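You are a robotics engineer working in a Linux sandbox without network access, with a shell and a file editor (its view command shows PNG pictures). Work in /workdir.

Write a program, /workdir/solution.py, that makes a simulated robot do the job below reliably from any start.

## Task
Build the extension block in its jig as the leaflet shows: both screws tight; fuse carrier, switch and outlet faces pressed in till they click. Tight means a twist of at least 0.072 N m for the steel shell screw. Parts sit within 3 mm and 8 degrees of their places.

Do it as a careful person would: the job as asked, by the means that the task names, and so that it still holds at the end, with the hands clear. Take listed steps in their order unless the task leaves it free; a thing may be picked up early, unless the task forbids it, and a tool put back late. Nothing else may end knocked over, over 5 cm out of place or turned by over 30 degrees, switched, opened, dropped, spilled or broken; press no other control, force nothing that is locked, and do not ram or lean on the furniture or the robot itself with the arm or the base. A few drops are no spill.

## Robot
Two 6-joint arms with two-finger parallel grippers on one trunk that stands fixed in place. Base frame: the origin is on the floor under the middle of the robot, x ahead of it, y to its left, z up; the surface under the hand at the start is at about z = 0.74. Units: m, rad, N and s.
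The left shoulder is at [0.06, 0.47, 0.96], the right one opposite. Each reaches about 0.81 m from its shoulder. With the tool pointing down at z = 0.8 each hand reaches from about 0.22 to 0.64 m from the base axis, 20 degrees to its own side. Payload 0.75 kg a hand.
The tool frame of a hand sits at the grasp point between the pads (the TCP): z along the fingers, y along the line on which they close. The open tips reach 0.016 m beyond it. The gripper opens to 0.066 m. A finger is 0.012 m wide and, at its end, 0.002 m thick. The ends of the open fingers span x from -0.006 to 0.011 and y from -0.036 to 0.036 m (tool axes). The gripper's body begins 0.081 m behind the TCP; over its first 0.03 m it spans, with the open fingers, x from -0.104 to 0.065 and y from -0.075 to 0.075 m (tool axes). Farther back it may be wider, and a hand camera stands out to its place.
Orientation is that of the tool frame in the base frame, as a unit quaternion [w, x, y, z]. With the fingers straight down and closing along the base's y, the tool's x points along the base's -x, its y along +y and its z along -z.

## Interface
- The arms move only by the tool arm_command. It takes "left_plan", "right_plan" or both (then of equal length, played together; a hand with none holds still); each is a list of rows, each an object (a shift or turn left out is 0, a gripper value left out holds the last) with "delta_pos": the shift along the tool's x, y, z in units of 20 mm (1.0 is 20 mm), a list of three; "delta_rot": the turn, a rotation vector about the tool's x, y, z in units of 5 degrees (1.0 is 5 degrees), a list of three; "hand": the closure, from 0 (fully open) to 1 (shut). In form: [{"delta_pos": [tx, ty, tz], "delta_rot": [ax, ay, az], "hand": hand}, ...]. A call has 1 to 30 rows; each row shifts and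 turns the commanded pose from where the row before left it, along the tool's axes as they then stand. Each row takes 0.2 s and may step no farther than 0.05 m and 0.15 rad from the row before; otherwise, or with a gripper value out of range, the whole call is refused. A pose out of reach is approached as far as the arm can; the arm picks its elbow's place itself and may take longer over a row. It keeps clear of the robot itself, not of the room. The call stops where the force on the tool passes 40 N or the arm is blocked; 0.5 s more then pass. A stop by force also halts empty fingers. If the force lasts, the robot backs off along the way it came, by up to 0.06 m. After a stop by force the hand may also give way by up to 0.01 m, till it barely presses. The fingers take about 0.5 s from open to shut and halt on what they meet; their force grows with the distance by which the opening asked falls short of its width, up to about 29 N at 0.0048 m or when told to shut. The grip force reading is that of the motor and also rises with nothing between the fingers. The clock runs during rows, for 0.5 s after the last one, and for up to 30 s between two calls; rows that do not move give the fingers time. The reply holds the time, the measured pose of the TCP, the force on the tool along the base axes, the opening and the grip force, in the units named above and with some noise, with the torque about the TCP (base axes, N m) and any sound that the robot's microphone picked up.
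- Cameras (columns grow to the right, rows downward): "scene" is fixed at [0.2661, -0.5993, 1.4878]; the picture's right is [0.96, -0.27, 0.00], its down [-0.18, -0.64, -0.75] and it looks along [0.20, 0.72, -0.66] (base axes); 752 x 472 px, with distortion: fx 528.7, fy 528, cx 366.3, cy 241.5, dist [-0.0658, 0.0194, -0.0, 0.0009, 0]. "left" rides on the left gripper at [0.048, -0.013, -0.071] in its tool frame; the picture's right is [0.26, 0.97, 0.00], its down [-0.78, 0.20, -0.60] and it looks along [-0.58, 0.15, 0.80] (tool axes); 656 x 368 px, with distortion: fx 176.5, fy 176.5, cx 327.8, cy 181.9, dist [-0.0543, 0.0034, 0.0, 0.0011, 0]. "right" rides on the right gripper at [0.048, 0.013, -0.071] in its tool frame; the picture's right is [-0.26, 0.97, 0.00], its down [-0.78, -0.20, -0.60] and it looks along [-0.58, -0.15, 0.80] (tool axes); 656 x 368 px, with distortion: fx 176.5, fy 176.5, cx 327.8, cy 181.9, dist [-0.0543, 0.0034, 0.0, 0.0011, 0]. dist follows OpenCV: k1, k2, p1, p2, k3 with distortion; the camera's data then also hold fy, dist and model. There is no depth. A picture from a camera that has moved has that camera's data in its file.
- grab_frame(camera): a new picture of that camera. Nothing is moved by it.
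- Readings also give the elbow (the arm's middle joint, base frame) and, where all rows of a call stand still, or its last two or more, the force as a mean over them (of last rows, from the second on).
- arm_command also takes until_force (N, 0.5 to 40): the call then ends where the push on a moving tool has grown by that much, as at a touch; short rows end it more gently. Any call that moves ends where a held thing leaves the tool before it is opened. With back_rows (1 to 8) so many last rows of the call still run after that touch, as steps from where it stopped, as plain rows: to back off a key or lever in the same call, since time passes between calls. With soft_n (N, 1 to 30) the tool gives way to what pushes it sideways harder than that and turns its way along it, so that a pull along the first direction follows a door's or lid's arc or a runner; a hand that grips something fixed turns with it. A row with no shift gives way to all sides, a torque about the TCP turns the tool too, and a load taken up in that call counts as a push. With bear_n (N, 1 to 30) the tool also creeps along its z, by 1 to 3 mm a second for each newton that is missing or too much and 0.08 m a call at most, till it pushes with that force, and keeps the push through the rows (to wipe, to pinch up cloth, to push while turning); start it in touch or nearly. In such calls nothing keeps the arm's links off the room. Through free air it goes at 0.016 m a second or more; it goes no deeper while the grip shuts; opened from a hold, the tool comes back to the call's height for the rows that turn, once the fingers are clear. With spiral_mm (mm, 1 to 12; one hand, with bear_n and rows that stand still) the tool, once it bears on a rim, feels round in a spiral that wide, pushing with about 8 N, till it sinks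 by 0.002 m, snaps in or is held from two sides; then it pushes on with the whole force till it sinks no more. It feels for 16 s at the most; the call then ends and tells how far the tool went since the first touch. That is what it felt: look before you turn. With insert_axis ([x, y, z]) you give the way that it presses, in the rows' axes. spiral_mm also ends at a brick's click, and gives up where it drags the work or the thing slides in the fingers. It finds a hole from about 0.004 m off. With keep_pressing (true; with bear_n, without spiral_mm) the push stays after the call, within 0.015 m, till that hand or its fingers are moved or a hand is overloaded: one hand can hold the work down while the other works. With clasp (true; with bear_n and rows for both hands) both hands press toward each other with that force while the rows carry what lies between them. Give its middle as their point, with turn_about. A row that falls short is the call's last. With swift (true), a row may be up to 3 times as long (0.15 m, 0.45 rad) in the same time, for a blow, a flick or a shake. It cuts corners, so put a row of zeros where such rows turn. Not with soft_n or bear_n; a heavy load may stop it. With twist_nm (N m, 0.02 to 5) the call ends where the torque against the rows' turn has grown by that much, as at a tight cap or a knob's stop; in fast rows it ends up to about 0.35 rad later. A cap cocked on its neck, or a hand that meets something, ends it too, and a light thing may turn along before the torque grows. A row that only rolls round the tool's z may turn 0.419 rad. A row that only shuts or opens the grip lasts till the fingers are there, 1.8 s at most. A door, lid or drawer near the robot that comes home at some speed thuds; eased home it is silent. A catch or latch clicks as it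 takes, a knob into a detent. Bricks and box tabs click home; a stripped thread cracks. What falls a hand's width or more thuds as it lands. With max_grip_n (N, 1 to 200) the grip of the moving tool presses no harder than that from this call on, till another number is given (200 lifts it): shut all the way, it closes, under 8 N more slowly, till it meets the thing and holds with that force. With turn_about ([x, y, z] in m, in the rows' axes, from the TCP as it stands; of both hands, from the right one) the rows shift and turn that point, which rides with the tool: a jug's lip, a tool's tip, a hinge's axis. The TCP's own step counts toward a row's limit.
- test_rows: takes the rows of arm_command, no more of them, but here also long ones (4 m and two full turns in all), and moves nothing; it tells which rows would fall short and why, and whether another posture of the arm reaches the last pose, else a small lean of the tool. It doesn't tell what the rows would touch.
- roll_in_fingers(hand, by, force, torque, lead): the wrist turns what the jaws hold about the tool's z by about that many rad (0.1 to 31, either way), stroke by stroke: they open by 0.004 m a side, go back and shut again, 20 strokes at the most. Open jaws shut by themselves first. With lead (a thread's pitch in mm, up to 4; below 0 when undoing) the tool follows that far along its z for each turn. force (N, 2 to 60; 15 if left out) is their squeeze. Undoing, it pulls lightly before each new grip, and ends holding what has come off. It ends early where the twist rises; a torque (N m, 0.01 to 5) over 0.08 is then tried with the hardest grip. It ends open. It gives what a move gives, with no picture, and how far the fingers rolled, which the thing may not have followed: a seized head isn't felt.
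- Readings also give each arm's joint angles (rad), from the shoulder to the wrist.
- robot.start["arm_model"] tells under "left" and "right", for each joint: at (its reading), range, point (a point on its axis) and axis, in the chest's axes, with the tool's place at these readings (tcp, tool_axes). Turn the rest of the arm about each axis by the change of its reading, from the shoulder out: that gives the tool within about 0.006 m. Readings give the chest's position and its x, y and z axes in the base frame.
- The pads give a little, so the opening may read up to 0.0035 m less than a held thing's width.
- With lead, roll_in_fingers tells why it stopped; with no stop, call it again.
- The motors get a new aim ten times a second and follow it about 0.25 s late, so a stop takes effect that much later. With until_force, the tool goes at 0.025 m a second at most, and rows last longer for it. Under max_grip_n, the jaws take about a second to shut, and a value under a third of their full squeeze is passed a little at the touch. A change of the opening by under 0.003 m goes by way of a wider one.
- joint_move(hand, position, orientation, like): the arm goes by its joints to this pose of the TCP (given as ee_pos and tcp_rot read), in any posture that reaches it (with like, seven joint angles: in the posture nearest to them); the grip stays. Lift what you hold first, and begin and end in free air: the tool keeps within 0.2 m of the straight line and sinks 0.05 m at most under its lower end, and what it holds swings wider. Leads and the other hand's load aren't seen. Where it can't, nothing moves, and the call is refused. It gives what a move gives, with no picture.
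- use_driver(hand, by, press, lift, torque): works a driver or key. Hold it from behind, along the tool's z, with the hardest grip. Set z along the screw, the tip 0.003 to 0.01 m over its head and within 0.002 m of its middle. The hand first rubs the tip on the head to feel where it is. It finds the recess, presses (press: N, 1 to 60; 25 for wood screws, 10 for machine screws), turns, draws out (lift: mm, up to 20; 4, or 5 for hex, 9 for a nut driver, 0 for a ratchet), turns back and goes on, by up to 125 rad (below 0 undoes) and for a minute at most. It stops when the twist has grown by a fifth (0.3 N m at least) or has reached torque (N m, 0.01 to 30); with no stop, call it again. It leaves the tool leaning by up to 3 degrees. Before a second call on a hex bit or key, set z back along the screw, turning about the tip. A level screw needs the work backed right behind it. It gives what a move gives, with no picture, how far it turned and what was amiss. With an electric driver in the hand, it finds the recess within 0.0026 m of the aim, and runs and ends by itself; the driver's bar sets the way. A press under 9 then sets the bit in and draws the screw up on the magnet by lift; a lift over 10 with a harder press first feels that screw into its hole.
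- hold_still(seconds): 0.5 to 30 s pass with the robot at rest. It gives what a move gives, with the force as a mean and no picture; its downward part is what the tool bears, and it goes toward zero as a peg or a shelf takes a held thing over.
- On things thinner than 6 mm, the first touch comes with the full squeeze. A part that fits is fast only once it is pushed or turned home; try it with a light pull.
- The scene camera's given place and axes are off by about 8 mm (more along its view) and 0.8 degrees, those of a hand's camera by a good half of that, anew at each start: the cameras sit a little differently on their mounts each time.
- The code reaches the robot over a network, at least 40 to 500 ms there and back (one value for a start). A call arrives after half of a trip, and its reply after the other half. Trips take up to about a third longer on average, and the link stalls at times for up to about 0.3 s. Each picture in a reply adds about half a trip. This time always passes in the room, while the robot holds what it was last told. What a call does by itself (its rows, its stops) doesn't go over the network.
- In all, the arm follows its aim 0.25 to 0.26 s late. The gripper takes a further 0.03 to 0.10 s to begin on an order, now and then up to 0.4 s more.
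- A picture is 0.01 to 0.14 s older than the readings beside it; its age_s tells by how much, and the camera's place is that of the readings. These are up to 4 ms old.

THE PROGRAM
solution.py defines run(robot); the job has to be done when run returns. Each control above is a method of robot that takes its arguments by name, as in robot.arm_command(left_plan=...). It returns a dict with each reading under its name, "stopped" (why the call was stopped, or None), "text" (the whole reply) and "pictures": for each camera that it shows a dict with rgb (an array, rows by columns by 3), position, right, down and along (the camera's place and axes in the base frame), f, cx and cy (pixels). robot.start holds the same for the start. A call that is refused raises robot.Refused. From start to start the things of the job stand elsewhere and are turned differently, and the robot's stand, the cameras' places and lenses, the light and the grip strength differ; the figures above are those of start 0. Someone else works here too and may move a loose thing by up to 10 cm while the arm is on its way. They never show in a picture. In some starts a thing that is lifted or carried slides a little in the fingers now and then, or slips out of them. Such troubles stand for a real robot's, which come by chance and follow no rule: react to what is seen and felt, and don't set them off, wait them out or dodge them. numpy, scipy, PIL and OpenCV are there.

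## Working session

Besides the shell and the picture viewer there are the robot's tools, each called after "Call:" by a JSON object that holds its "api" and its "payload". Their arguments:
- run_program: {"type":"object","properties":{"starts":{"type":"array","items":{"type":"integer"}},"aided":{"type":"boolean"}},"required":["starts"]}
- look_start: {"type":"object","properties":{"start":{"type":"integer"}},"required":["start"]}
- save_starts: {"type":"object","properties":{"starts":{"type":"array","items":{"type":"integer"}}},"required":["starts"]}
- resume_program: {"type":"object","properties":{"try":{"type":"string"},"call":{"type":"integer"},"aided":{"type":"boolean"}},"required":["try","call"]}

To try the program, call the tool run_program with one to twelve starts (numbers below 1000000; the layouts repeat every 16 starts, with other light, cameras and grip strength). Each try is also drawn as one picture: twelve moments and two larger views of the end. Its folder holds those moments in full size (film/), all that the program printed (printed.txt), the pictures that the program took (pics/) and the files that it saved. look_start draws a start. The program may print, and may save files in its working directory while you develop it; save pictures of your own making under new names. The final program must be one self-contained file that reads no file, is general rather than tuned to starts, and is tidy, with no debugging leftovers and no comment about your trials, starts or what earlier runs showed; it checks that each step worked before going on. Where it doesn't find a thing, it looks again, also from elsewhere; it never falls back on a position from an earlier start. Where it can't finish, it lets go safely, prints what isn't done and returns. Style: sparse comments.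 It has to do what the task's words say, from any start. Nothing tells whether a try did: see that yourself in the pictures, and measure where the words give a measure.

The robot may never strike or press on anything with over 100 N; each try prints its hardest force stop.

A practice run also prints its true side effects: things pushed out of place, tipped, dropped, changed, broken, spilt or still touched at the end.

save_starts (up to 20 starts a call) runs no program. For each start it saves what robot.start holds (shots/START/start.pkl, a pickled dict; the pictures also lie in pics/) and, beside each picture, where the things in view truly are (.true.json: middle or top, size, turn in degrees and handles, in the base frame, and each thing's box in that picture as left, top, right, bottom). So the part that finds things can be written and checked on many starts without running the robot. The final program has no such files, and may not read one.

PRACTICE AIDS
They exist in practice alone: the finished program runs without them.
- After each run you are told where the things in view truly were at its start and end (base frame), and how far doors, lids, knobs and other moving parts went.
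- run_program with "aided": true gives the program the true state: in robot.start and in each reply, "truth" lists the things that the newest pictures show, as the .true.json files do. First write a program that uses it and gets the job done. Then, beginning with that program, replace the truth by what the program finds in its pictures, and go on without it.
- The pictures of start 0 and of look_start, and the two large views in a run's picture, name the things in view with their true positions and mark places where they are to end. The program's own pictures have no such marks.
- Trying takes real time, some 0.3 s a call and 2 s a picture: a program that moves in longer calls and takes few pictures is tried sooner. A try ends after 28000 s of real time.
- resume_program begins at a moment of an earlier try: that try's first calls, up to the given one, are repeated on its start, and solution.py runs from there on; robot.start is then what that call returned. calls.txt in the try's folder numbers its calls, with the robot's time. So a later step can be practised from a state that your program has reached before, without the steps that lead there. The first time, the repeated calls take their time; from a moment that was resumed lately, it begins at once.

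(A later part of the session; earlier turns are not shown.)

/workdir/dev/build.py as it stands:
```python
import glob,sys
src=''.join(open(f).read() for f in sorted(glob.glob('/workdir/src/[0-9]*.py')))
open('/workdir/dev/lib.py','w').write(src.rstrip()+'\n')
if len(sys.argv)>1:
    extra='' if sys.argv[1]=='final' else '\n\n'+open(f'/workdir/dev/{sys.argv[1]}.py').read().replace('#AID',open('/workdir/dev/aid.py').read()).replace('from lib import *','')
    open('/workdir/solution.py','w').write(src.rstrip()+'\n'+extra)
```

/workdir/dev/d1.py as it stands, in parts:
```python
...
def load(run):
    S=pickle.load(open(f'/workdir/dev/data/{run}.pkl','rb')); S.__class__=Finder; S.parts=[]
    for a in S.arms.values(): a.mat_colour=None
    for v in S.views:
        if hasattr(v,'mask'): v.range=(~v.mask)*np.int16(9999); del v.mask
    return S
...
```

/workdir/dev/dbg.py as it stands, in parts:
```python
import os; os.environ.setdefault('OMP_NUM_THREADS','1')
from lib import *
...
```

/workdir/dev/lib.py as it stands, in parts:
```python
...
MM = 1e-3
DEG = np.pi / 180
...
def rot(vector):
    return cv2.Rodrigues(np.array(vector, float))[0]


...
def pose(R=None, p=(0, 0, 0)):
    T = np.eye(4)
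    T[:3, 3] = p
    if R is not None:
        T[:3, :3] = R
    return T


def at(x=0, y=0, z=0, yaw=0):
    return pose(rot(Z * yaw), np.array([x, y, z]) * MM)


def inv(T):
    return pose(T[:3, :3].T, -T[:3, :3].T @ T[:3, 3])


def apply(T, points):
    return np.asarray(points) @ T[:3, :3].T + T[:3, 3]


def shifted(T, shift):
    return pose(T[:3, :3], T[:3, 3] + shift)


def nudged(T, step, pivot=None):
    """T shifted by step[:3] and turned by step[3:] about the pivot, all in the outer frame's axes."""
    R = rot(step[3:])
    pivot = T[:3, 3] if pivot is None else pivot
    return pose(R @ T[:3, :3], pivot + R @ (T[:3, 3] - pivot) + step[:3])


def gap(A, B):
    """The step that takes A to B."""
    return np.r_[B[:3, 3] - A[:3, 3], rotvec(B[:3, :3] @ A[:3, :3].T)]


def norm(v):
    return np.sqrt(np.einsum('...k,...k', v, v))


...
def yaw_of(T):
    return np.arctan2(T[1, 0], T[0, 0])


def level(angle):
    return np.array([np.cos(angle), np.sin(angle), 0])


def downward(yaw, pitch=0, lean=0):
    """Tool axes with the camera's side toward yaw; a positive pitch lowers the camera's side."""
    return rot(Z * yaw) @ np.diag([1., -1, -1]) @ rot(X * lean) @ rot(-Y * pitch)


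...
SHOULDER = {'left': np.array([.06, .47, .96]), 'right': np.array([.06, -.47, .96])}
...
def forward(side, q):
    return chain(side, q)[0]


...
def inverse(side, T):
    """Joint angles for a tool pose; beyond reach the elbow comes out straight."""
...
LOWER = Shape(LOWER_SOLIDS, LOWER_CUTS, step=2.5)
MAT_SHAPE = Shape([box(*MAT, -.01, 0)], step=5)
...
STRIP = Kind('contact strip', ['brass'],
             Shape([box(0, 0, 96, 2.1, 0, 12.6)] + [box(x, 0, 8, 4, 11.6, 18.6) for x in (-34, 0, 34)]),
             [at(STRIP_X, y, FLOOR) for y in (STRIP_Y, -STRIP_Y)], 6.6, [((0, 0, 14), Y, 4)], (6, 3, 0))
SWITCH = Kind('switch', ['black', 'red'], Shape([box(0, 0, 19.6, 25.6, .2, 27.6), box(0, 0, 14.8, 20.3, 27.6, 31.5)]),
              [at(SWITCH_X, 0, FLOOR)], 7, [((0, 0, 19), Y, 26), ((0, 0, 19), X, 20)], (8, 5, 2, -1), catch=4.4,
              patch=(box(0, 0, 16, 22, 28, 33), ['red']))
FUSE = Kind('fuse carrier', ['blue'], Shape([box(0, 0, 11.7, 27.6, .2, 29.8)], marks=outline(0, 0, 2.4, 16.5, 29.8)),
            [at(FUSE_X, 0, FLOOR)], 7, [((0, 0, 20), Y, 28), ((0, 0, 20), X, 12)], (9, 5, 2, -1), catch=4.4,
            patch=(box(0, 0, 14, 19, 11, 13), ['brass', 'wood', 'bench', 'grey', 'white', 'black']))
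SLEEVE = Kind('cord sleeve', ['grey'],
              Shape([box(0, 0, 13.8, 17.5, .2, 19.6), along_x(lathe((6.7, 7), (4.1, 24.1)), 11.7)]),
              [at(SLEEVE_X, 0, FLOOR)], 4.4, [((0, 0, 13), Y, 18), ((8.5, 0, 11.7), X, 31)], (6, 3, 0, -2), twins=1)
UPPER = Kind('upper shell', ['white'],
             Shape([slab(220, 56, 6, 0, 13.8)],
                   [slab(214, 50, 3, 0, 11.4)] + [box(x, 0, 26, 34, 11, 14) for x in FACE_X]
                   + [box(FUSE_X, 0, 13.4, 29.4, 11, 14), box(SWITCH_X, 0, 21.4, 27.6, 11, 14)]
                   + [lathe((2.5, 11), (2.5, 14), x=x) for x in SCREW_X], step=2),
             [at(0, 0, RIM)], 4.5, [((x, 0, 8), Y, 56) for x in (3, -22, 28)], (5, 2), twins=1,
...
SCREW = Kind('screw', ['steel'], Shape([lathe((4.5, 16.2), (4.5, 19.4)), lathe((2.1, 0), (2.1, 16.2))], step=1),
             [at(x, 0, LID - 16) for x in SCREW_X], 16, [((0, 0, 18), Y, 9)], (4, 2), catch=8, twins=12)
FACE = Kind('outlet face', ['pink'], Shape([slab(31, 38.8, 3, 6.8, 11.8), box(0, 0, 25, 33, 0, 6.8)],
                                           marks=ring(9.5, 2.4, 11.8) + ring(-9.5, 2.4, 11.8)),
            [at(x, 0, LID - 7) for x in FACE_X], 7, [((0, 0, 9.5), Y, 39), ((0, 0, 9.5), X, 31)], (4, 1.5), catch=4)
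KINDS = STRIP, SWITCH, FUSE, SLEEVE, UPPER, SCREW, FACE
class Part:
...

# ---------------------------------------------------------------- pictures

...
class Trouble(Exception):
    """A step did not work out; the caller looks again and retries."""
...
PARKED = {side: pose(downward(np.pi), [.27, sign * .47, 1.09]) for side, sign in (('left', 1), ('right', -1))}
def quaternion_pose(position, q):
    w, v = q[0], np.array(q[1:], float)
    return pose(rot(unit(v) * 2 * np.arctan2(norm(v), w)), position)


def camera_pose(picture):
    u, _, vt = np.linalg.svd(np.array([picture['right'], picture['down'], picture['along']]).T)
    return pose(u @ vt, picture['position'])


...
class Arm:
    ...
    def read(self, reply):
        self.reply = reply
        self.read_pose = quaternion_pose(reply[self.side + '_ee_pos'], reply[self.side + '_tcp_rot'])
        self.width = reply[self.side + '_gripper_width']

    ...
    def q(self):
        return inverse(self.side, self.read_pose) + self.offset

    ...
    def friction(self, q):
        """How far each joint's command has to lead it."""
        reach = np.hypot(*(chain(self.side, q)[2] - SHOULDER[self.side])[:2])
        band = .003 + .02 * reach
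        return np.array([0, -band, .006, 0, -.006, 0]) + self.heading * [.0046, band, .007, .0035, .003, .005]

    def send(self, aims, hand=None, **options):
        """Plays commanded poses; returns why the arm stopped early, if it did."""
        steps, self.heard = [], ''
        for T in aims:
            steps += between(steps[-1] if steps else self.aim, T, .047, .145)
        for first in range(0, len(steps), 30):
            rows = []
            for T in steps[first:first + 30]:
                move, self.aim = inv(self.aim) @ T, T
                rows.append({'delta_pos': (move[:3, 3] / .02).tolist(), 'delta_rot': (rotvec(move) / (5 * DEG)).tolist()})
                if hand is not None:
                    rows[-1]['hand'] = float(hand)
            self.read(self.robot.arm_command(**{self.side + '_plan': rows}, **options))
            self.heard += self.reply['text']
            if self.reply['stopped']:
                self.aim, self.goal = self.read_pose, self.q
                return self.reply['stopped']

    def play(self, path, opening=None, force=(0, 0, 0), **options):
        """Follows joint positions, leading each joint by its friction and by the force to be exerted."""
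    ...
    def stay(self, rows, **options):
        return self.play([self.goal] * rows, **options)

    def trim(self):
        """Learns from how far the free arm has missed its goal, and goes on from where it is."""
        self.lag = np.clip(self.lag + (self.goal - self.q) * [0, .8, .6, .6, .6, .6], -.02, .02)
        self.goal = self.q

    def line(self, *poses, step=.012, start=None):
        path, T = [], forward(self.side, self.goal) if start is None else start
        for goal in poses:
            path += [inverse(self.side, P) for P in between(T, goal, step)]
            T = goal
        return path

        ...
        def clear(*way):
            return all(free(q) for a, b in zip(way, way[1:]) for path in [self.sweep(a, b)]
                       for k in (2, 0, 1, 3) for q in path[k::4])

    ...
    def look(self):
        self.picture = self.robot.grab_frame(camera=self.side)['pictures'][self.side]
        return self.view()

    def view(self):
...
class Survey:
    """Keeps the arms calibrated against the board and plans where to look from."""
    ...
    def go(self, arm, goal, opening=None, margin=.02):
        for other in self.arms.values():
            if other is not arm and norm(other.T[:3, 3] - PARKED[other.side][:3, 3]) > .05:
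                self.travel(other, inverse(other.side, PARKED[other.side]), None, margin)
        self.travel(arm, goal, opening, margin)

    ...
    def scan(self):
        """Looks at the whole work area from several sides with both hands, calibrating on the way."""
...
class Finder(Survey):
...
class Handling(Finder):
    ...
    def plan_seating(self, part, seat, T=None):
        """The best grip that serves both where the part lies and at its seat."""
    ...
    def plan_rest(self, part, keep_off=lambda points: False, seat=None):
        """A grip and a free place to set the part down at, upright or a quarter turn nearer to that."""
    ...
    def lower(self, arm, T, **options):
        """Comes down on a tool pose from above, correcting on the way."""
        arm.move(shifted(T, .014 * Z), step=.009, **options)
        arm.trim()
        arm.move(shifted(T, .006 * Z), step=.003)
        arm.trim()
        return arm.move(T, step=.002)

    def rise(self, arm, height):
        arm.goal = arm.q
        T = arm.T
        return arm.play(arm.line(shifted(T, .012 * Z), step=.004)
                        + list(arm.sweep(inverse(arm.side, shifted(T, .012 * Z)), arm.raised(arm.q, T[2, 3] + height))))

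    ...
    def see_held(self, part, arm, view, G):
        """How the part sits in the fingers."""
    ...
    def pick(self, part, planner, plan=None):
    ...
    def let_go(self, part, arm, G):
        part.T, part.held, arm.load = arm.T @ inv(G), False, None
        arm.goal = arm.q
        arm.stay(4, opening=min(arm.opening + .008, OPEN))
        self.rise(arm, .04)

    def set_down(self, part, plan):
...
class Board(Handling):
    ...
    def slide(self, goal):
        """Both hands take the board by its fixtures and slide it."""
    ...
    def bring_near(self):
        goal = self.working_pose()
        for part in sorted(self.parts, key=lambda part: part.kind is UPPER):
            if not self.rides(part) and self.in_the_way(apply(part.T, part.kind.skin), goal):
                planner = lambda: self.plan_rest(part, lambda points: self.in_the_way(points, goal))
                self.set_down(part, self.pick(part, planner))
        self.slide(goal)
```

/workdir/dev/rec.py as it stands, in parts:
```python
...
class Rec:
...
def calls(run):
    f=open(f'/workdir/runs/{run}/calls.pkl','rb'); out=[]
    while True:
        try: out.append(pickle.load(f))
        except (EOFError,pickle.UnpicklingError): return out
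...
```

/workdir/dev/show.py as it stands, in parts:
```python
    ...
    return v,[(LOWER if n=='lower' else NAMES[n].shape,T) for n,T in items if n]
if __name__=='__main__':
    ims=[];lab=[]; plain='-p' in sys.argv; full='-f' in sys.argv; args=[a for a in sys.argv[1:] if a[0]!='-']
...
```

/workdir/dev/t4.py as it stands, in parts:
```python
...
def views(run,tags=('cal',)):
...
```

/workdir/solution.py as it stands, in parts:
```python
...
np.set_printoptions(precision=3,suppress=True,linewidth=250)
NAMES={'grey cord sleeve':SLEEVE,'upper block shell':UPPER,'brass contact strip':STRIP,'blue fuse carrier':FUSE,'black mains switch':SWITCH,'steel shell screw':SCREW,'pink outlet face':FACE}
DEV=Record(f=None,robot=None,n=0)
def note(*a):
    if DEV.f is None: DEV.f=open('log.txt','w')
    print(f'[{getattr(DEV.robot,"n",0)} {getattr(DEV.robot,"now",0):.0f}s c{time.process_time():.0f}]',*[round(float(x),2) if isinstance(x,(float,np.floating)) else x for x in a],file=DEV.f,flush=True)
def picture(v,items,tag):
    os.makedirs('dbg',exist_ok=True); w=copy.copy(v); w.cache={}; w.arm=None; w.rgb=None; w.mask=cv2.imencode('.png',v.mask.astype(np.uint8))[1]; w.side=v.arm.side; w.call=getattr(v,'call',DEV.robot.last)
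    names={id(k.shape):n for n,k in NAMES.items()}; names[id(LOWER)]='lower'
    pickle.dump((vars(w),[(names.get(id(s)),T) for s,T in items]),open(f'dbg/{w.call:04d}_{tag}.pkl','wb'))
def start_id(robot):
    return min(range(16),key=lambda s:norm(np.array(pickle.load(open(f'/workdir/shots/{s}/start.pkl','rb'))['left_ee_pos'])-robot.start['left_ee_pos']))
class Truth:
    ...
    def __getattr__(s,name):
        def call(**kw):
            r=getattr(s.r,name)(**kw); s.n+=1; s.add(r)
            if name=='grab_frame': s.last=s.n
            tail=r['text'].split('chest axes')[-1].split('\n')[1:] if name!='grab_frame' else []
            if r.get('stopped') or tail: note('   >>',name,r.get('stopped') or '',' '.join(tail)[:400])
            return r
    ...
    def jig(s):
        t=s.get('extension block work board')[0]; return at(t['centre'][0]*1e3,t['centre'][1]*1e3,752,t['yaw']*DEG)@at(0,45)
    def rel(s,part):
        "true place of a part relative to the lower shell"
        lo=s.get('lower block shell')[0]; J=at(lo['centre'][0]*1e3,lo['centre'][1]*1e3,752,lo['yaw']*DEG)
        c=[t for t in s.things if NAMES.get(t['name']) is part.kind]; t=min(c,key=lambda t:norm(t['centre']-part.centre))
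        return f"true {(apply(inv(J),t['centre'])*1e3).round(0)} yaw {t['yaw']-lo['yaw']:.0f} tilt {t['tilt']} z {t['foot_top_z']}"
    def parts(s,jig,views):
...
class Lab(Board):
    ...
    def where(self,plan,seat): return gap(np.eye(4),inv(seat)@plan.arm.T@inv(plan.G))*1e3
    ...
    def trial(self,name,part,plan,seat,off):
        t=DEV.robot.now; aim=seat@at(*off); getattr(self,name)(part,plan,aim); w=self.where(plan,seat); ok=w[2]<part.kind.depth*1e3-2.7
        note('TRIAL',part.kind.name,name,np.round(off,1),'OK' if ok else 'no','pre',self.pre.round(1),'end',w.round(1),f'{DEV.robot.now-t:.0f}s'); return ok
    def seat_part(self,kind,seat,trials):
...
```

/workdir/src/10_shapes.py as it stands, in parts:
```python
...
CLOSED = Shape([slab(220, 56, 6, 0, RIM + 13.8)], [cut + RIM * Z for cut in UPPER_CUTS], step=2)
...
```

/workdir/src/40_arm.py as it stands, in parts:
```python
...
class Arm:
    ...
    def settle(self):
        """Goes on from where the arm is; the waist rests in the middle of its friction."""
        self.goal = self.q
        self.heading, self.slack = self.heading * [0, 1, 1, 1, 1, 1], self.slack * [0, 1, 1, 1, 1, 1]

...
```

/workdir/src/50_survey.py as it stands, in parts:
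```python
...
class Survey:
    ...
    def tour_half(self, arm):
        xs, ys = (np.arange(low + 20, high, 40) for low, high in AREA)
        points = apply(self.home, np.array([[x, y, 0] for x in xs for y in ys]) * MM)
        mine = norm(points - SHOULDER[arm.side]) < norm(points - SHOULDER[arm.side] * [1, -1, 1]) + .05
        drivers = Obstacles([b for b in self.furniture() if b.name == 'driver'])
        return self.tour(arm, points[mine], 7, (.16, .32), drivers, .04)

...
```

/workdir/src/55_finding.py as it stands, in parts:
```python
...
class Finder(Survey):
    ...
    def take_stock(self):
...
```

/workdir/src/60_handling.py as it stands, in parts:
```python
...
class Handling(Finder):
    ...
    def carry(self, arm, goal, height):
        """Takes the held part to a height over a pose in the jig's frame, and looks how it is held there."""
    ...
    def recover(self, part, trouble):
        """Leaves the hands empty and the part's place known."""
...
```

```bash
cd /workdir; cat > src/80_assembly.py <<'E'
# ---------------------------------------------------------------- putting the parts in

class Approach:
    """Places of a held part's leading corner about the seat's rim: outward from the shoulder, across and up, in mm."""

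    def __init__(self, arm, home):
        self.arm, self.part, kind = arm, arm.part, arm.part.kind
        self.out = level(arm.goal[0])
        self.axes = np.array([self.out, np.cross(Z, self.out), Z])
        sides = np.sign(self.out @ home[:3, :3])
        self.corner, self.lean = sides * kind.foot, home[:3, :3] @ (sides[[1, 0, 2]] * [-1, 1, 0] * kind.lean)
        self.rim = shifted(home, Z * kind.depth)

    def tool(self, place, leaning=1):
        step = np.r_[np.array(place) * MM @ self.axes, self.lean * leaning]
        return nudged(self.rim, step, apply(self.rim, self.corner)) @ self.part.grip

    def place(self):
        return self.axes @ (apply(self.arm.T @ inv(self.part.grip), self.corner) - apply(self.rim, self.corner)) / MM

    def move(self, *places, leaning=1, **options):
        self.arm.move(*[self.tool(place, leaning) for place in places], fine=True, **options)
        return self.place()


class Assembly(Board):
    def fetch(self, part, seat):
        """Picks the part up for its seat; one that lies badly for that is first set down handier."""
        plan = self.plan_seating(part, seat)
        for _ in range(3):
            note('plan', part.kind.name, plan.cost)  #D
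            if plan.cost < (5 if part.kind is SCREW else 2.5):
                break
            rest = self.plan_rest(part, [seat])
            if rest.cost == np.inf:
                break
            now, part.T = part.T, self.jig @ rest.goal
            after, part.T = self.plan_seating(part, seat), now
            note('  rest', rest.cost, after.cost)  #D
            if plan.cost < after.cost + 1.5 + .3 * rest.cost + 2 * (part.kind is SCREW) and plan.cost < np.inf:
                break
            self.pick(rest)
            self.set_down(rest)
            plan = self.plan_seating(part, seat)
        self.pick(plan)
        return plan

    def hover(self, arm, goal):
        """Brings the held part over its seat, leaning, until a picture shows it there."""
        kind = arm.part.kind
        self.carry(arm, goal, kind.depth + .008)
        way = Approach(arm, self.jig @ goal)
        if abs(way.place()[1]) > 2:
            arm.move(way.tool((-3, 0, 7), 0), step=.002)
            arm.trim()
            self.look(arm, True)
        return Approach(arm, self.jig @ goal)

    def resync(self, arm):
        """After the robot's own motions the commanded pose is unknown; a move by the joints makes it known again."""
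        arm.send([shifted(arm.aim, Z * .004 * k) for k in range(1, 8)])
        T = shifted(arm.read_pose, Z * .01)
        orientation = np.roll(Rotation.from_matrix(T[:3, :3]).as_quat(), 1)
        arm.read(arm.robot.joint_move(hand=arm.side, position=T[:3, 3].tolist(), orientation=orientation.tolist()))
        arm.aim = T
        arm.settle()


E
cat > dev/aid.py <<'E'
import sys,time,pickle,traceback,os; sys.path.insert(0,'/workdir/dev')
np.set_printoptions(precision=3,suppress=True,linewidth=250)
NAMES={'grey cord sleeve':SLEEVE,'upper block shell':UPPER,'brass contact strip':STRIP,'blue fuse carrier':FUSE,'black mains switch':SWITCH,'steel shell screw':SCREW,'pink outlet face':FACE}
DEV=Record(f=None,robot=None,n=0,S=None)
def short(x):
    if isinstance(x,(float,np.floating)): return round(float(x),2)
    if isinstance(x,(tuple,list)): return type(x)(short(y) for y in x)
    return x
def note(*a):
    if DEV.f is None: DEV.f=open('log.txt','w')
    print(f'[{getattr(DEV.robot,"n",0)} {getattr(DEV.robot,"now",0):.0f}s c{time.process_time():.0f}]',*[short(x) for x in a],file=DEV.f,flush=True)
def picture(v,items,tag):
    os.makedirs('dbg',exist_ok=True); w=copy.copy(v); w.cache={}; w.arm=None; w.rgb=None; w.range=None; w.mask=cv2.imencode('.png',(v.range==0).astype(np.uint8))[1]; w.side=v.arm.side; w.call=v.call=getattr(v,'call',DEV.robot.last)
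    w.jig=DEV.S.jig; w.held=v.arm.part and (v.arm.part.kind.name,v.arm.part.grip); w.parts=[(p.kind.name,p.T,p.seat is not None) for p in DEV.S.parts]
    names={id(k.shape):n for n,k in NAMES.items()}; names.update({id(LOWER):'lower',id(CLOSED):'closed',id(MAT_SHAPE):'mat'})
    pickle.dump((vars(w),[(names.get(id(s)),T) for s,T in items]),open(f'dbg/{w.call:04d}_{tag}.pkl','wb'))
def start_id(robot):
    return min(range(16),key=lambda s:norm(np.array(pickle.load(open(f'/workdir/shots/{s}/start.pkl','rb'))['left_ee_pos'])-robot.start['left_ee_pos']))
NOBODY=dict(centre=[0,0,0],tilt=-1,yaw=0,foot_top_z=[0,0],name='')
class Truth:
    def __init__(s,robot): s.r=robot; s.start=robot.start; s.Refused=robot.Refused; s.things=[]; s.n=0; s.now=0; s.last=0; s.add(robot.start); DEV.robot=s
    def __reduce__(s): return (str,('robot',))
    def add(s,r):
        new=r.get('truth') or []; s.now=r.get('time',s.now); s.new=new
        s.things=[t for t in s.things if not any(n['name']==t['name'] and (norm(np.subtract(n['centre'],t['centre']))<.02 or not any(w in t['name'] for w in('face','screw','strip','eye'))) for n in new)]+list(new)
    def __getattr__(s,name):
        if name.startswith('__'): raise AttributeError(name)
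        def call(**kw):
            r=getattr(s.r,name)(**kw); s.n+=1; s.add(r)
            if name=='grab_frame': s.last=s.n
            tail=r['text'].split('chest axes')[-1].split('\n')[1:] if name!='grab_frame' else []
            if r.get('stopped') or tail: note('   >>',name,r.get('stopped') or '',' '.join(tail)[:400])
            return r
        return call
    def get(s,name): return [t for t in s.things if name in t['name']]
    def jig(s):
        t=s.get('lower block shell')
        return at(t[0]['centre'][0]*1e3,t[0]['centre'][1]*1e3,752,t[0]['yaw']*DEG) if t else DEV.S.jig
    def true(s,kind,T):
        c=apply(s.jig()@inv(DEV.S.jig)@T,kind.middle)
        return min([t for t in s.new if NAMES.get(t['name']) is kind] or [t for t in s.things if NAMES.get(t['name']) is kind] or [NOBODY],key=lambda t:norm(t['centre']-c))
    def err(s,kind,T):
        t=s.true(kind,T); U=s.jig()@inv(DEV.S.jig)@T
        if t is NOBODY: return ''
        return f"err {((apply(U,kind.middle)-t['centre'])*1e3).round(0)} tilt {np.arccos(np.clip(T[2,2],-1,1))/DEG:.0f}/{t['tilt']} yaw {yaw_of(U)/DEG:.0f}/{t['yaw']}"
    def rel(s,part):
        "true place of a part relative to the lower shell"
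        t=s.true(part.kind,part.T); J=s.jig()
        return f"true {(apply(inv(J),t['centre'])*1e3).round(0)} yaw {t['yaw']-yaw_of(J)/DEG:.0f} tilt {t['tilt']} z {[round((z-.752)*1e3) for z in t['foot_top_z']]}"
def checkpoint(S,tag):
    os.makedirs('state',exist_ok=True)
    d=dict(jig=S.jig,home=S.home,parts=[(p.kind.name,p.T,p.seat,p.grip) for p in S.parts],
           arms={h:{**{k:v for k,v in vars(a).items() if k not in('robot','reply','masks','part')},'part':a.part and S.parts.index(a.part)} for h,a in S.arms.items()})
    pickle.dump(d,open(f'state/{DEV.robot.n}.pkl','wb')); note('CHECKPOINT',tag)
def restore(S,path):
    d=pickle.load(open(path,'rb')); S.jig,S.home=d['jig'],d['home']; S.parts=[]
    for n,T,seat,grip in d['parts']:
        k=[k for k in KINDS if k.name==n][0]; p=Part(k,T); p.T=T; p.grip=grip; p.seat=None if seat is None else min(k.seats,key=lambda s:norm((s-seat)[:3,3])); S.parts.append(p)
    for h,v in d['arms'].items():
        a=S.arms[h]; vars(a).update(v); a.part=None if v['part'] is None else S.parts[v['part']]; a.masks={}; a.view()
E
cat > dev/exp5.py <<'E'
from lib import *
#AID
class Lab(Assembly):
    def tz(self,arm):
        p=arm.part; p.T=arm.T@inv(p.grip); t=DEV.robot.true(p.kind,p.T); return (t['foot_top_z'][0]-self.jig[2,3]*0-.752)*1e3,t['tilt']
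    def one(self,way,aside,force,rimz,first=False):
        arm=way.arm; F=way.out*.4*force-Z*force
        now=way.place()
        if now[2]<3: arm.settle(); way.move((now[0]-.5,now[1],now[2]+3),(now[0]-1.5,now[1],5),step=.003)
        if first:
            way.move((-7,aside,6),(-5.5,aside,3.5),step=.0015); arm.trim()
            p=way.move((-3.5,aside,0),step=.001,force=F)
        else:
            path=arm.line(way.tool((-7,aside-.5,5)),step=.003,fine=True); more=arm.line(way.tool((-3.5,aside,0)),step=.0013,fine=True,start=forward(arm.side,path[-1]))
            arm.play(path+more,force=[F*0]*len(path)+[F*k for k in np.linspace(0,1,len(more))]); p=way.place()
        tr=[(p,self.tz(arm))]; dropped=False
        for along in (-2,-.5,1,2.5,4):
            n=way.move((along,aside,0),step=.0005,force=F); tr.append((n,self.tz(arm)))
            if n[2]<p[2]-1.4 or along-n[0]>2.8 or n[0]>2.5: break
        arm.settle(); e=way.move((n[0],n[1],n[2]),leaning=0,step=.0005,force=F*.7); 
        e=way.move((e[0],e[1],e[2]-1),leaning=0,step=.0005,force=-Z*3); tz=self.tz(arm)
        ok=tz[0]<rimz-1.6 and tz[1]<7
        note('PASS',way.part.kind.name,f'lean {norm(way.lean)/DEG:.0f} F{force} a{aside}','IN' if ok else 'no',' '.join(f'({q[0]:.1f},{q[1]:.1f},{q[2]:.1f}|{t[0]-rimz:.0f})' for q,t in tr),f'end ({e[0]:.1f},{e[1]:.1f},{e[2]:.1f}|{tz[0]-rimz:.0f} t{tz[1]})')
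        return ok
    def lift(self,way):
        arm=way.arm; arm.settle(); n=way.place(); way.move((n[0],n[1],4),(-3,0,7),leaning=0,step=.002); arm.trim()
    def press(self,way,forces):
        arm=way.arm; arm.sounds.clear(); n=way.place()
        for f in forces:
            z=way.place()[2]; arm.move(way.tool((n[0],n[1],z-1.5),0),step=.001,force=-Z*f,fine=True); arm.stay(1,force=-Z*f)
            note('  press',f,way.place().round(1),self.tz(arm),arm.sounds)
            if 'snap' in arm.sounds: break
        arm.settle(); arm.stay(2)
    def put_in(self,part,seat,trials):
        plan=self.fetch(part,seat); arm=plan.arm; kind=part.kind; way=self.hover(arm,plan.goal); rimz=(seat[2,3]+kind.depth)*1e3
        note('hover q',arm.q,'tilt',np.arccos(-arm.T[2,2])/DEG,way.place().round(1),DEV.robot.rel(part)); base=way.lean.copy(); ok=False
        todo=[(l,a,True) for l in trials for a in(0,.7,-.7,1.4,-1.4)]+[(1,a,False) for a in(0,.6,-.6,1.2,-1.2,1.8,-1.8)*2]
        for k,(l,a,again) in enumerate(todo):
            first=k%5==0
            if first and k:
                self.lift(way); self.see_held(part,arm,self.look(arm,True)); way=Approach(arm,self.jig@plan.goal); base=way.lean.copy()
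            way.lean=base*l; ok=self.one(way,a,self.force,rimz,first)
            if ok and not again: break
            self.lift(way)
        if not ok: raise Trouble('not in')
        if kind is STRIP:
            n=way.place(); d=way.axes@self.jig[:3,0]
            for s in(1.5,-1.5,0): note('  shuffle',way.move(np.r_[n[:2],-6.6]+d*s,leaning=0,step=.0007,force=-Z*1.5+self.jig[:3,0]*s).round(1),self.tz(arm))
        self.press(way,(4,6,8,11,14,18) if kind in(FUSE,SWITCH) else (3,5) if kind is not SCREW else (1.5,3))
        snapped='snap' in arm.sounds; self.let_go(arm); where=part.T; part.T=self.jig@plan.goal; part.seat=seat
        if kind is SCREW: part.T=shifted(part.T,Z*(where[2,3]-part.T[2,3]))
        self.rise(arm,.03); v=self.look(arm,True); picture(v,[(kind.shape,part.T)],'done'); note('done',kind.name,DEV.robot.rel(part))
        if kind is FACE and not snapped:
            R=arm.T[:3,:3]; T=pose(R,apply(part.T,[0,0,.0118+.004])-R@[.0034,0,.016]); arm.move(shifted(T,Z*.008),step=.005,opening=0); arm.trim(); arm.move(T,step=.002,fine=True); arm.sounds.clear()
            for f in(4,7,10,14,18,22):
                arm.move(shifted(T,-Z*.004),step=.001,force=-Z*f,fine=True); arm.stay(1,force=-Z*f); note('  top',f,(gap(T,arm.T)[:3]*1e3).round(1),DEV.robot.rel(part),arm.sounds)
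                if 'snap' in arm.sounds: break
            self.rise(arm,.03); v=self.look(arm,True); picture(v,[(kind.shape,part.T)],'done'); note('done',kind.name,DEV.robot.rel(part))
    def tighten(self,part,torque):
        c=apply(self.jig@part.seat,[0,0,.016]); arm=min(self.arms.values(),key=lambda a:norm(c-SHOULDER[a.side]))
        R=min([self.jig[:3,:3]@downward(a) for a in np.arange(0,360,15)*DEG],key=lambda R:abs(inverse(arm.side,pose(R,c))[5]))
        T=pose(R,c+Z*.0015-R@[.0008,0,.016]); self.go(arm,inverse(arm.side,shifted(T,Z*.03)),.018,.012); v=self.look(arm,True); picture(v,[(SCREW.shape,part.T)],'screw')
        self.lower(arm,T); note('at',(gap(T,arm.T)*1e3).round(1),arm.q,DEV.robot.rel(part)); checkpoint(self,'roll')
        arm.settle(); arm.stay(4,opening=0); note('grip',arm.width,(gap(T,arm.T)*1e3).round(1))
        for by in (3,6,12,25,31,31,31):
            t=DEV.robot.now; r=arm.robot.roll_in_fingers(hand=arm.side,by=by,force=15,torque=torque,lead=.1); arm.read(r)
            note('rolled',by,f'{DEV.robot.now-t:.0f}s',(gap(T,arm.T)*1e3).round(1),arm.width,DEV.robot.rel(part))
            if 'twist' in r['text'].split('chest axes')[-1] and DEV.robot.true(SCREW,part.T)['foot_top_z'][1]<.7865 or 'nothing' in r['text']: break
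        self.resync(arm); part.T=self.jig@part.seat; v=self.look(arm,True); picture(v,[(SCREW.shape,part.T)],'tight'); note('tight',DEV.robot.rel(part))
    def install(self,kind,seat,trials):
        for _ in range(3):
            part=min([p for p in self.parts if p.kind is kind and p.seat is None],key=lambda p:self.plan_seating(p,seat).cost+norm(p.centre-(self.jig@seat)[:3,3]))
            try: return self.put_in(part,seat,trials)
            except Trouble as t: self.recover(part,t); trials=[]
def run(robot):
    from rec import Rec
    robot=Truth(Rec(robot)); S=DEV.S=Lab(robot); sid=start_id(robot); S.force=1.5 if sid%2 else 2.5
    try:
        S.scan(); S.take_stock(); checkpoint(S,'stock'); S.bring_near(); note('board',robot.jig()[:3,3],S.jig[:3,3])
        for kind in ((STRIP,SWITCH,FUSE,SLEEVE) if sid in(6,8,12,13) else (UPPER,SCREW,FACE)):
            for n,seat in enumerate(kind.seats[:2]):
                checkpoint(S,f'{kind.name} {n}'); S.install(kind,seat,[] if n or kind is UPPER else [1,0] if kind in(STRIP,SCREW) else [1,0,1.7])
            if kind is SCREW:
                for k,p in enumerate([p for p in S.parts if p.kind is SCREW and p.seat is not None]): checkpoint(S,'tighten'); S.tighten(p,(.08,.12)[k])
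        checkpoint(S,'return'); S.slide(S.home)
    except Exception: note(traceback.format_exc())
E
cat > dev/dry.py <<'E'
import os; os.environ['OMP_NUM_THREADS']='1'
import sys; sys.path.insert(0,'/workdir'); sys.path.insert(0,'/workdir/dev')
import solution, pickle, json, numpy as np
from solution import *
from scipy.spatial.transform import Rotation as Ro
NM={'grey cord sleeve':SLEEVE,'upper block shell':UPPER,'brass contact strip':STRIP,'blue fuse carrier':FUSE,'black mains switch':SWITCH,'steel shell screw':SCREW,'pink outlet face':FACE}
def truth(n):
    import glob
    from rec import calls
    T=[t for c in('scene','left','right') for t in json.load(open(f'/workdir/shots/{n}/pics/000_{c}.true.json'))['things']]
    f=f'/workdir/dev/data/truth{n}.json'
    if os.path.exists(f): T=json.load(open(f))
    return list({(t['name'],tuple(t['centre'])):t for t in T}.values())
class Fake:
    Refused=KeyError
    def __init__(s,n):
        s.start=pickle.load(open(f'/workdir/shots/{n}/start.pkl','rb')); s.t=0; s.n=0; s.p=0; s.start['truth']=truth(n)
        s.T={h:quaternion_pose(s.start[h+'_ee_pos'],s.start[h+'_tcp_rot']) for h in SHOULDER}; s.w={h:.066 for h in SHOULDER}
        s.M={h:inv(s.T[h])@camera_pose(s.start['pictures'][h]) for h in SHOULDER}; s.S=None
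    def reply(s,text=''):
        r=dict(s.start,pictures={},stopped=None,time=s.t,text='chest axes'+text); s.n+=1
        for h,T in s.T.items():
            if s.S: a=s.S.arms[h]; T=forward(h,inverse(h,T)-a.friction(a.goal)-a.lag)
            r[h+'_ee_pos']=T[:3,3].tolist(); r[h+'_tcp_rot']=np.roll(Ro.from_matrix(T[:3,:3]).as_quat(),1).tolist(); r[h+'_gripper_width']=s.w[h]
        return r
    def arm_command(s,**k):
        for h in SHOULDER:
            for r in k.get(h+'_plan',[]):
                assert norm(r['delta_pos'])*.02<=.05 and norm(r['delta_rot'])*5*DEG<=.15
                s.T[h]=s.T[h]@pose(rot(np.array(r['delta_rot'])*5*DEG),np.array(r['delta_pos'])*.02); s.t+=.2
                if 'hand' in r: s.w[h]=.066*(1-r['hand'])
        s.t+=.5; return s.reply('\nheard: snap' if sys._getframe(5).f_code.co_name in('press','push') or sys._getframe(4).f_code.co_name in('press','push') else '')
    def grab_frame(s,camera):
        r=s.reply(); s.p+=1; p=dict(s.start['pictures'][camera])
        if camera!='scene': C=quaternion_pose(r[camera+'_ee_pos'],r[camera+'_tcp_rot'])@s.M[camera]; p.update(position=C[:3,3].tolist(),right=C[:3,0].tolist(),down=C[:3,1].tolist(),along=C[:3,2].tolist())
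        r['pictures']={camera:p}; return r
    def joint_move(s,hand,position,orientation): s.T[hand]=quaternion_pose(position,orientation); return s.reply()
    def hold_still(s,seconds): return s.reply()
    def roll_in_fingers(s,**k): return s.reply('\nthe twist at the wrist rose')
def fake_scan(S):
    f.S=S; T=f.start['truth']; t=([t for t in T if t['name']=='extension block work board']+[dict(centre=[.505,.045],yaw=-90)])[0]
    S.jig=S.home=at(t['centre'][0]*1e3,t['centre'][1]*1e3,752,t['yaw']*DEG)@at(0,45)
    for a in S.arms.values():
        a.view(); S.go(a,inverse(a.side,PARKED[a.side]))
        for _ in S.tour_half(a): S.views.append(a.look())
def fake_detect(S,kind,views,others,count,*a):
    out=[]
    for t in f.start['truth']:
        if NM.get(t['name']) is kind:
            R=rot(Z*t['yaw']*DEG)@rot((Y if kind is SCREW else X)*t['tilt']*DEG); out.append(Record(T=pose(R,t['centre']-R@kind.middle),worth=1.1 if t['tilt']<3 else .9,flat=True,score=.7,colour=.5))
    return out
def fake_identify(S,kind,views,spot,loose=False):
    p=min([p for p in S.parts if p.kind is kind],key=lambda p:norm(p.centre-spot)); return Record(T=p.T,worth=1,flat=True,score=.7,colour=.5)
real_fit=solution.fit
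def fake_fit(shapes,T,*a,**k): r=real_fit(shapes,T,*a,**k); r.T=T; r.score=.75; return r
if __name__=='__main__':
    Survey.scan=fake_scan; Finder.detect=fake_detect; Finder.identify=fake_identify; solution.fit=fake_fit; solution.agreement=lambda *a:(.5,.5); Handling.check_hold=lambda *a:None
    solution.edge_match=lambda shape,T,views,shifts,*a:-norm(shifts)
    if hasattr(solution,'Lab') and hasattr(solution.Lab,'tz'): solution.Lab.tz=lambda s,arm:(0,0)
    if hasattr(solution,'dry_patch'): solution.dry_patch()
    os.chdir('/tmp'); f=Fake(int(sys.argv[1])); solution.run(f); print('time',f.t,'calls',f.n,'pics',f.p)
E
cd dev; python3 - <<'E'
import sys,json,glob,os
from rec import calls
seen={}
for d in sorted(glob.glob('/workdir/runs/0*/calls.pkl')):
    run=d.split('/')[-2]; s=int(run.split('start')[1])
    L=calls(run); T=[]
    for name,kw,r in L[:36]:
        for t in r.get('truth') or []:
            if not any(u['name']==t['name'] and sum((a-b)**2 for a,b in zip(u['centre'],t['centre']))<.015**2 for u in T): T.append(t)
    n=sum(any(w in t['name'] for w in('grey cord sleeve','upper block','contact strip','fuse carrier','mains switch','shell screw','outlet face')) for t in T)
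    if n==11: json.dump(T,open(f'data/truth{s}.json','w')); seen[s]=n
print(seen)
E
python3 build.py exp5; time python3 dry.py 5; grep -v "look\|held\|refit\|PASS" /tmp/log.txt | cut -c1-200 | tail -80
```

```text
{0: 11, 11: 11, 2: 11, 3: 11, 7: 11, 9: 11, 1: 11, 10: 11, 5: 11, 14: 11, 4: 11}
time 973.3000000000557 calls 651 pics 52
[194 326s c18] hover q [-0.734  0.612  1.487  0.     1.042 -1.782] tilt 0.0 [ 0. -0.  8.] true [ -16. -178.   -2.] yaw 49 tilt 0 z [-12, 8]
[301 477s c20]   press 1.5 [ -1.5   0.1 -12.3] (0, 0) []
[303 479s c20]   press 3 [ -3.    0.1 -18.2] (0, 0) []
[307 482s c21] done screw true [ -16. -178.   -2.] yaw 49 tilt 0 z [-12, 8]
[307 482s c21] CHECKPOINT screw 1
[307 482s c21] plan screw 2.54
[307 482s c21] pick screw left cost 2.54 0.3 tilt 22.5 q [-0.945  0.43   2.087  0.482  0.853  0.787]
[313 496s c21]   at [-0. -0. -0.  0.  0.  0.]
[314 497s c21]   width 0.0 [ 0. -0. -0.  0.  0.  0.]
[319 509s c22] hover q [-0.869  0.874  1.052 -0.313  0.933 -2.288] tilt 22.5 [0. 0. 8.] true [ -16. -178.   -2.] yaw 49 tilt 0 z [-12, 8]
[330 524s c22]   press 1.5 [ -3.5   2.4 -19. ] (0, 0) []
[332 527s c22]   press 3 [ -5.4   2.7 -27.9] (0, 0) []
[336 531s c22] done screw true [ -16. -178.   -2.] yaw 49 tilt 0 z [-12, 8]
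[336 531s c22] CHECKPOINT tighten
[342 542s c23] at [ 0.  0. -0.  0.  0.  0.] [ 0.887  0.935  0.942 -0.     1.264  0.102] true [ -16. -178.   -2.] yaw 49 tilt 0 z [-12, 8]
[342 542s c23] CHECKPOINT roll
[343 544s c23] grip 0.0 [ 0.  0. -0.  0.  0.  0.]
[344 544s c23]    >> roll_in_fingers  the twist at the wrist rose
[344 544s c23] rolled 3 0s [ 0.  0. -0.  0.  0.  0.] 0.0 true [ -16. -178.   -2.] yaw 49 tilt 0 z [-12, 8]
[347 546s c23] tight true [ -16. -178.   -2.] yaw 49 tilt 0 z [-12, 8]
[347 546s c23] CHECKPOINT tighten
[353 556s c24] at [ 0. -0. -0.  0.  0.  0.] [-0.741  0.653  1.49   0.     0.998  0.044] true [ -16. -178.   -2.] yaw 49 tilt 0 z [-12, 8]
[353 556s c24] CHECKPOINT roll
[354 558s c24] grip 0.0 [ 0. -0. -0.  0.  0.  0.]
[355 558s c24]    >> roll_in_fingers  the twist at the wrist rose
[355 558s c24] rolled 3 0s [ 0. -0. -0.  0.  0.  0.] 0.0 true [ -16. -178.   -2.] yaw 49 tilt 0 z [-12, 8]
[358 559s c24] tight true [ -16. -178.   -2.] yaw 49 tilt 0 z [-12, 8]
[358 559s c24] CHECKPOINT outlet face 0
[358 559s c24] plan outlet face 0.0
[358 559s c24] pick outlet face left cost 0.0 0.0 tilt 0.0 q [-0.691  0.507  1.885  0.     0.749 -2.262]
[363 569s c25]   at [ 0. -0. -0.  0.  0.  0.]
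[364 571s c25]   width 0.0 [ 0. -0. -0.  0.  0.  0.]
[368 576s c25] hover q [-0.779  0.682  1.389  0.     1.071 -2.35 ] tilt 0.0 [0. 0. 8.] true [-113. -227.   -6.] yaw 235 tilt 0 z [-12, 0]
[523 791s c28]   press 3 [ -3.1  -0.  -15.9] (0, 0) []
[525 793s c28]   press 5 [ -5.1  -0.  -25.6] (0, 0) []
[529 797s c28] done outlet face true [-113. -227.   -6.] yaw 235 tilt 0 z [-12, 0]
[533 802s c28]   top 4 [ -2.4   2.4 -10.3] true [-113. -227.   -6.] yaw 235 tilt 0 z [-12, 0] []
[535 803s c28]   top 7 [ -4.2   4.2 -15. ] true [-113. -227.   -6.] yaw 235 tilt 0 z [-12, 0] []
[537 804s c28]   top 10 [ -6.1   6.  -19.6] true [-113. -227.   -6.] yaw 235 tilt 0 z [-12, 0] []
[539 806s c28]   top 14 [ -8.7   8.6 -25.7] true [-113. -227.   -6.] yaw 235 tilt 0 z [-12, 0] []
[541 807s c28]   top 18 [-11.3  11.1 -31.8] true [-113. -227.   -6.] yaw 235 tilt 0 z [-12, 0] []
[543 809s c28]   top 22 [-13.9  13.8 -37.8] true [-113. -227.   -6.] yaw 235 tilt 0 z [-12, 0] []
[545 810s c28] done outlet face true [-113. -227.   -6.] yaw 235 tilt 0 z [-12, 0]
[545 810s c28] CHECKPOINT outlet face 1
[545 810s c28] plan outlet face 0.0
[545 810s c28] pick outlet face left cost 0.0 0.0 tilt 0.0 q [-0.839  0.446  2.007  0.     0.689  0.732]
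[551 826s c29]   at [ 0.  0. -0.  0.  0.  0.]
[552 827s c29]   width 0.0 [ 0.  0. -0.  0.  0.  0.]
[557 838s c29] hover q [-0.825  0.762  1.237 -0.     1.143 -2.396] tilt 0.0 [ 0. -0.  8.] true [-113. -227.   -6.] yaw 235 tilt 0 z [-12, 0]
[568 853s c29]   press 3 [ -3.3   0.  -17.2] (0, 0) []
[570 856s c29]   press 5 [ -5.4   0.  -27.7] (0, 0) []
[574 860s c30] done outlet face true [-113. -227.   -6.] yaw 235 tilt 0 z [-12, 0]
[578 864s c30]   top 4 [ -2.3   2.5 -10.9] true [-113. -227.   -6.] yaw 235 tilt 0 z [-12, 0] []
[580 866s c30]   top 7 [ -4.1   4.5 -16. ] true [-113. -227.   -6.] yaw 235 tilt 0 z [-12, 0] []
[582 867s c30]   top 10 [ -5.9   6.4 -21.1] true [-113. -227.   -6.] yaw 235 tilt 0 z [-12, 0] []
[584 869s c30]   top 14 [ -8.4   9.1 -27.8] true [-113. -227.   -6.] yaw 235 tilt 0 z [-12, 0] []
[586 870s c30]   top 18 [-11.   11.9 -34.5] true [-113. -227.   -6.] yaw 235 tilt 0 z [-12, 0] []
[588 871s c30]   top 22 [-13.6  14.7 -41.1] true [-113. -227.   -6.] yaw 235 tilt 0 z [-12, 0] []
[590 873s c30] done outlet face true [-113. -227.   -6.] yaw 235 tilt 0 z [-12, 0]
[590 873s c30] CHECKPOINT return
[597 886s c31] handle left 0.16 [-248.4    0.    17. ] 0.0 [ 0. -0. -0.  0.  0.  0.]
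[602 897s c31] handle right 0.2 [188.993 -33.     17.636] 0.0 [-0.  0. -0.  0.  0.  0.]
[604 899s c31]  slide [-5.3 -3.2 -1.4] [-9.2  6.8 -0.5] [[3.2, -0.5, 0.0], [2.6, 1.0, 0.0]] [[0.0, 0.3, -0.4], [0.1, -0.2, 0.1]] [None, None]
[606 902s c31]  slide [-3.6 -1.5 -1. ] [-4.2  2.2 -0.2] [[2.7, -0.7, 0.0], [2.0, 1.3, 0.0]] [[0.0, 0.3, -0.4], [0.1, -0.2, 0.1]] [None, None]
[608 904s c31]  slide [-2.6 -0.5 -0.6] [-2.   0.3  0. ] [[2.3, -0.8, 0.0], [1.7, 1.4, 0.0]] [[0.0, 0.3, -0.4], [0.1, -0.2, 0.1]] [None, None]
[610 906s c31]  slide [-1.8 -0.  -0.3] [-1.1 -0.3  0.2] [[2.0, -0.8, 0.0], [1.5, 1.3, 0.0]] [[0.0, 0.3, -0.4], [0.1, -0.2, 0.1]] [None, None]
[612 908s c31]  slide [-1.3  0.2 -0.1] [-0.7 -0.5  0.4] [[1.8, -0.8, 0.0], [1.4, 1.3, 0.0]] [[0.0, 0.3, -0.4], [0.1, -0.2, 0.1]] [None, None]
[614 910s c31]  slide [-1.   0.3  0.1] [-0.4 -0.5  0.6] [[1.6, -0.7, 0.0], [1.4, 1.2, 0.0]] [[0.0, 0.3, -0.4], [0.1, -0.2, 0.1]] [None, None]
[616 913s c31]  slide [-0.7  0.3  0.3] [-0.3 -0.4  0.7] [[1.5, -0.7, 0.0], [1.3, 1.1, 0.0]] [[0.0, 0.3, -0.4], [0.1, -0.2, 0.1]] [None, None]
[618 915s c31]  slide [-0.6  0.3  0.5] [-0.2 -0.3  0.8] [[1.5, -0.6, 0.0], [1.3, 1.1, 0.0]] [[0.0, 0.3, -0.4], [0.1, -0.2, 0.1]] [None, None]
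[620 917s c31]  slide [-0.4  0.2  0.6] [-0.1 -0.3  0.9] [[1.4, -0.6, 0.0], [1.3, 1.0, 0.0]] [[0.0, 0.3, -0.4], [0.1, -0.2, 0.1]] [None, None]
[622 919s c31]  slide [-0.3  0.2  0.7] [-0.1 -0.2  1. ] [[1.3, -0.6, 0.0], [1.2, 1.0, 0.0]] [[0.0, 0.3, -0.4], [0.1, -0.2, 0.1]] [None, None]
[624 921s c31]  slide [-0.2  0.2  0.8] [-0.  -0.2  1.1] [[1.3, -0.5, 0.0], [1.2, 1.0, 0.0]] [[0.0, 0.3, -0.4], [0.1, -0.2, 0.1]] [None, None]
[626 924s c31]  slide [-0.1  0.1  0.9] [-0.  -0.1  1.1] [[1.3, -0.5, 0.0], [1.2, 1.0, 0.0]] [[0.0, 0.3, -0.4], [0.1, -0.2, 0.1]] [None, None]
[628 926s c31]  slide [-0.1  0.1  1. ] [ 0.  -0.1  1.2] [[1.3, -0.5, 0.0], [1.2, 1.0, 0.0]] [[0.0, 0.3, -0.4], [0.1, -0.2, 0.1]] [None, None]
[630 928s c31]  slide [-0.   0.1  1. ] [ 0.1 -0.1  1.3] [[1.3, -0.5, 0.0], [1.2, 0.9, 0.0]] [[0.0, 0.3, -0.4], [0.1, -0.2, 0.1]] [None, None]
[632 930s c31]  slide [0.  0.1 1.1] [ 0.1 -0.1  1.3] [[1.3, -0.5, 0.0], [1.3, 0.9, 0.0]] [[0.0, 0.3, -0.4], [0.1, -0.2, 0.1]] [None, None]
[634 932s c32]  slide [0.  0.  1.2] [ 0.1 -0.   1.4] [[1.3, -0.5, 0.0], [1.3, 0.9, 0.0]] [[0.0, 0.3, -0.4], [0.1, -0.2, 0.1]] [None, None]
[636 935s c32]  slide [0.1 0.  1.2] [ 0.1 -0.   1.5] [[1.3, -0.5, 0.0], [1.3, 0.9, 0.0]] [[0.0, 0.3, -0.4], [0.1, -0.2, 0.1]] [None, None]
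[651 973s c34] jig 0.75 [0. 0. 0. 0. 0. 0.]
real	0m37.948s
user	0m33.510s
sys	0m0.781s
```

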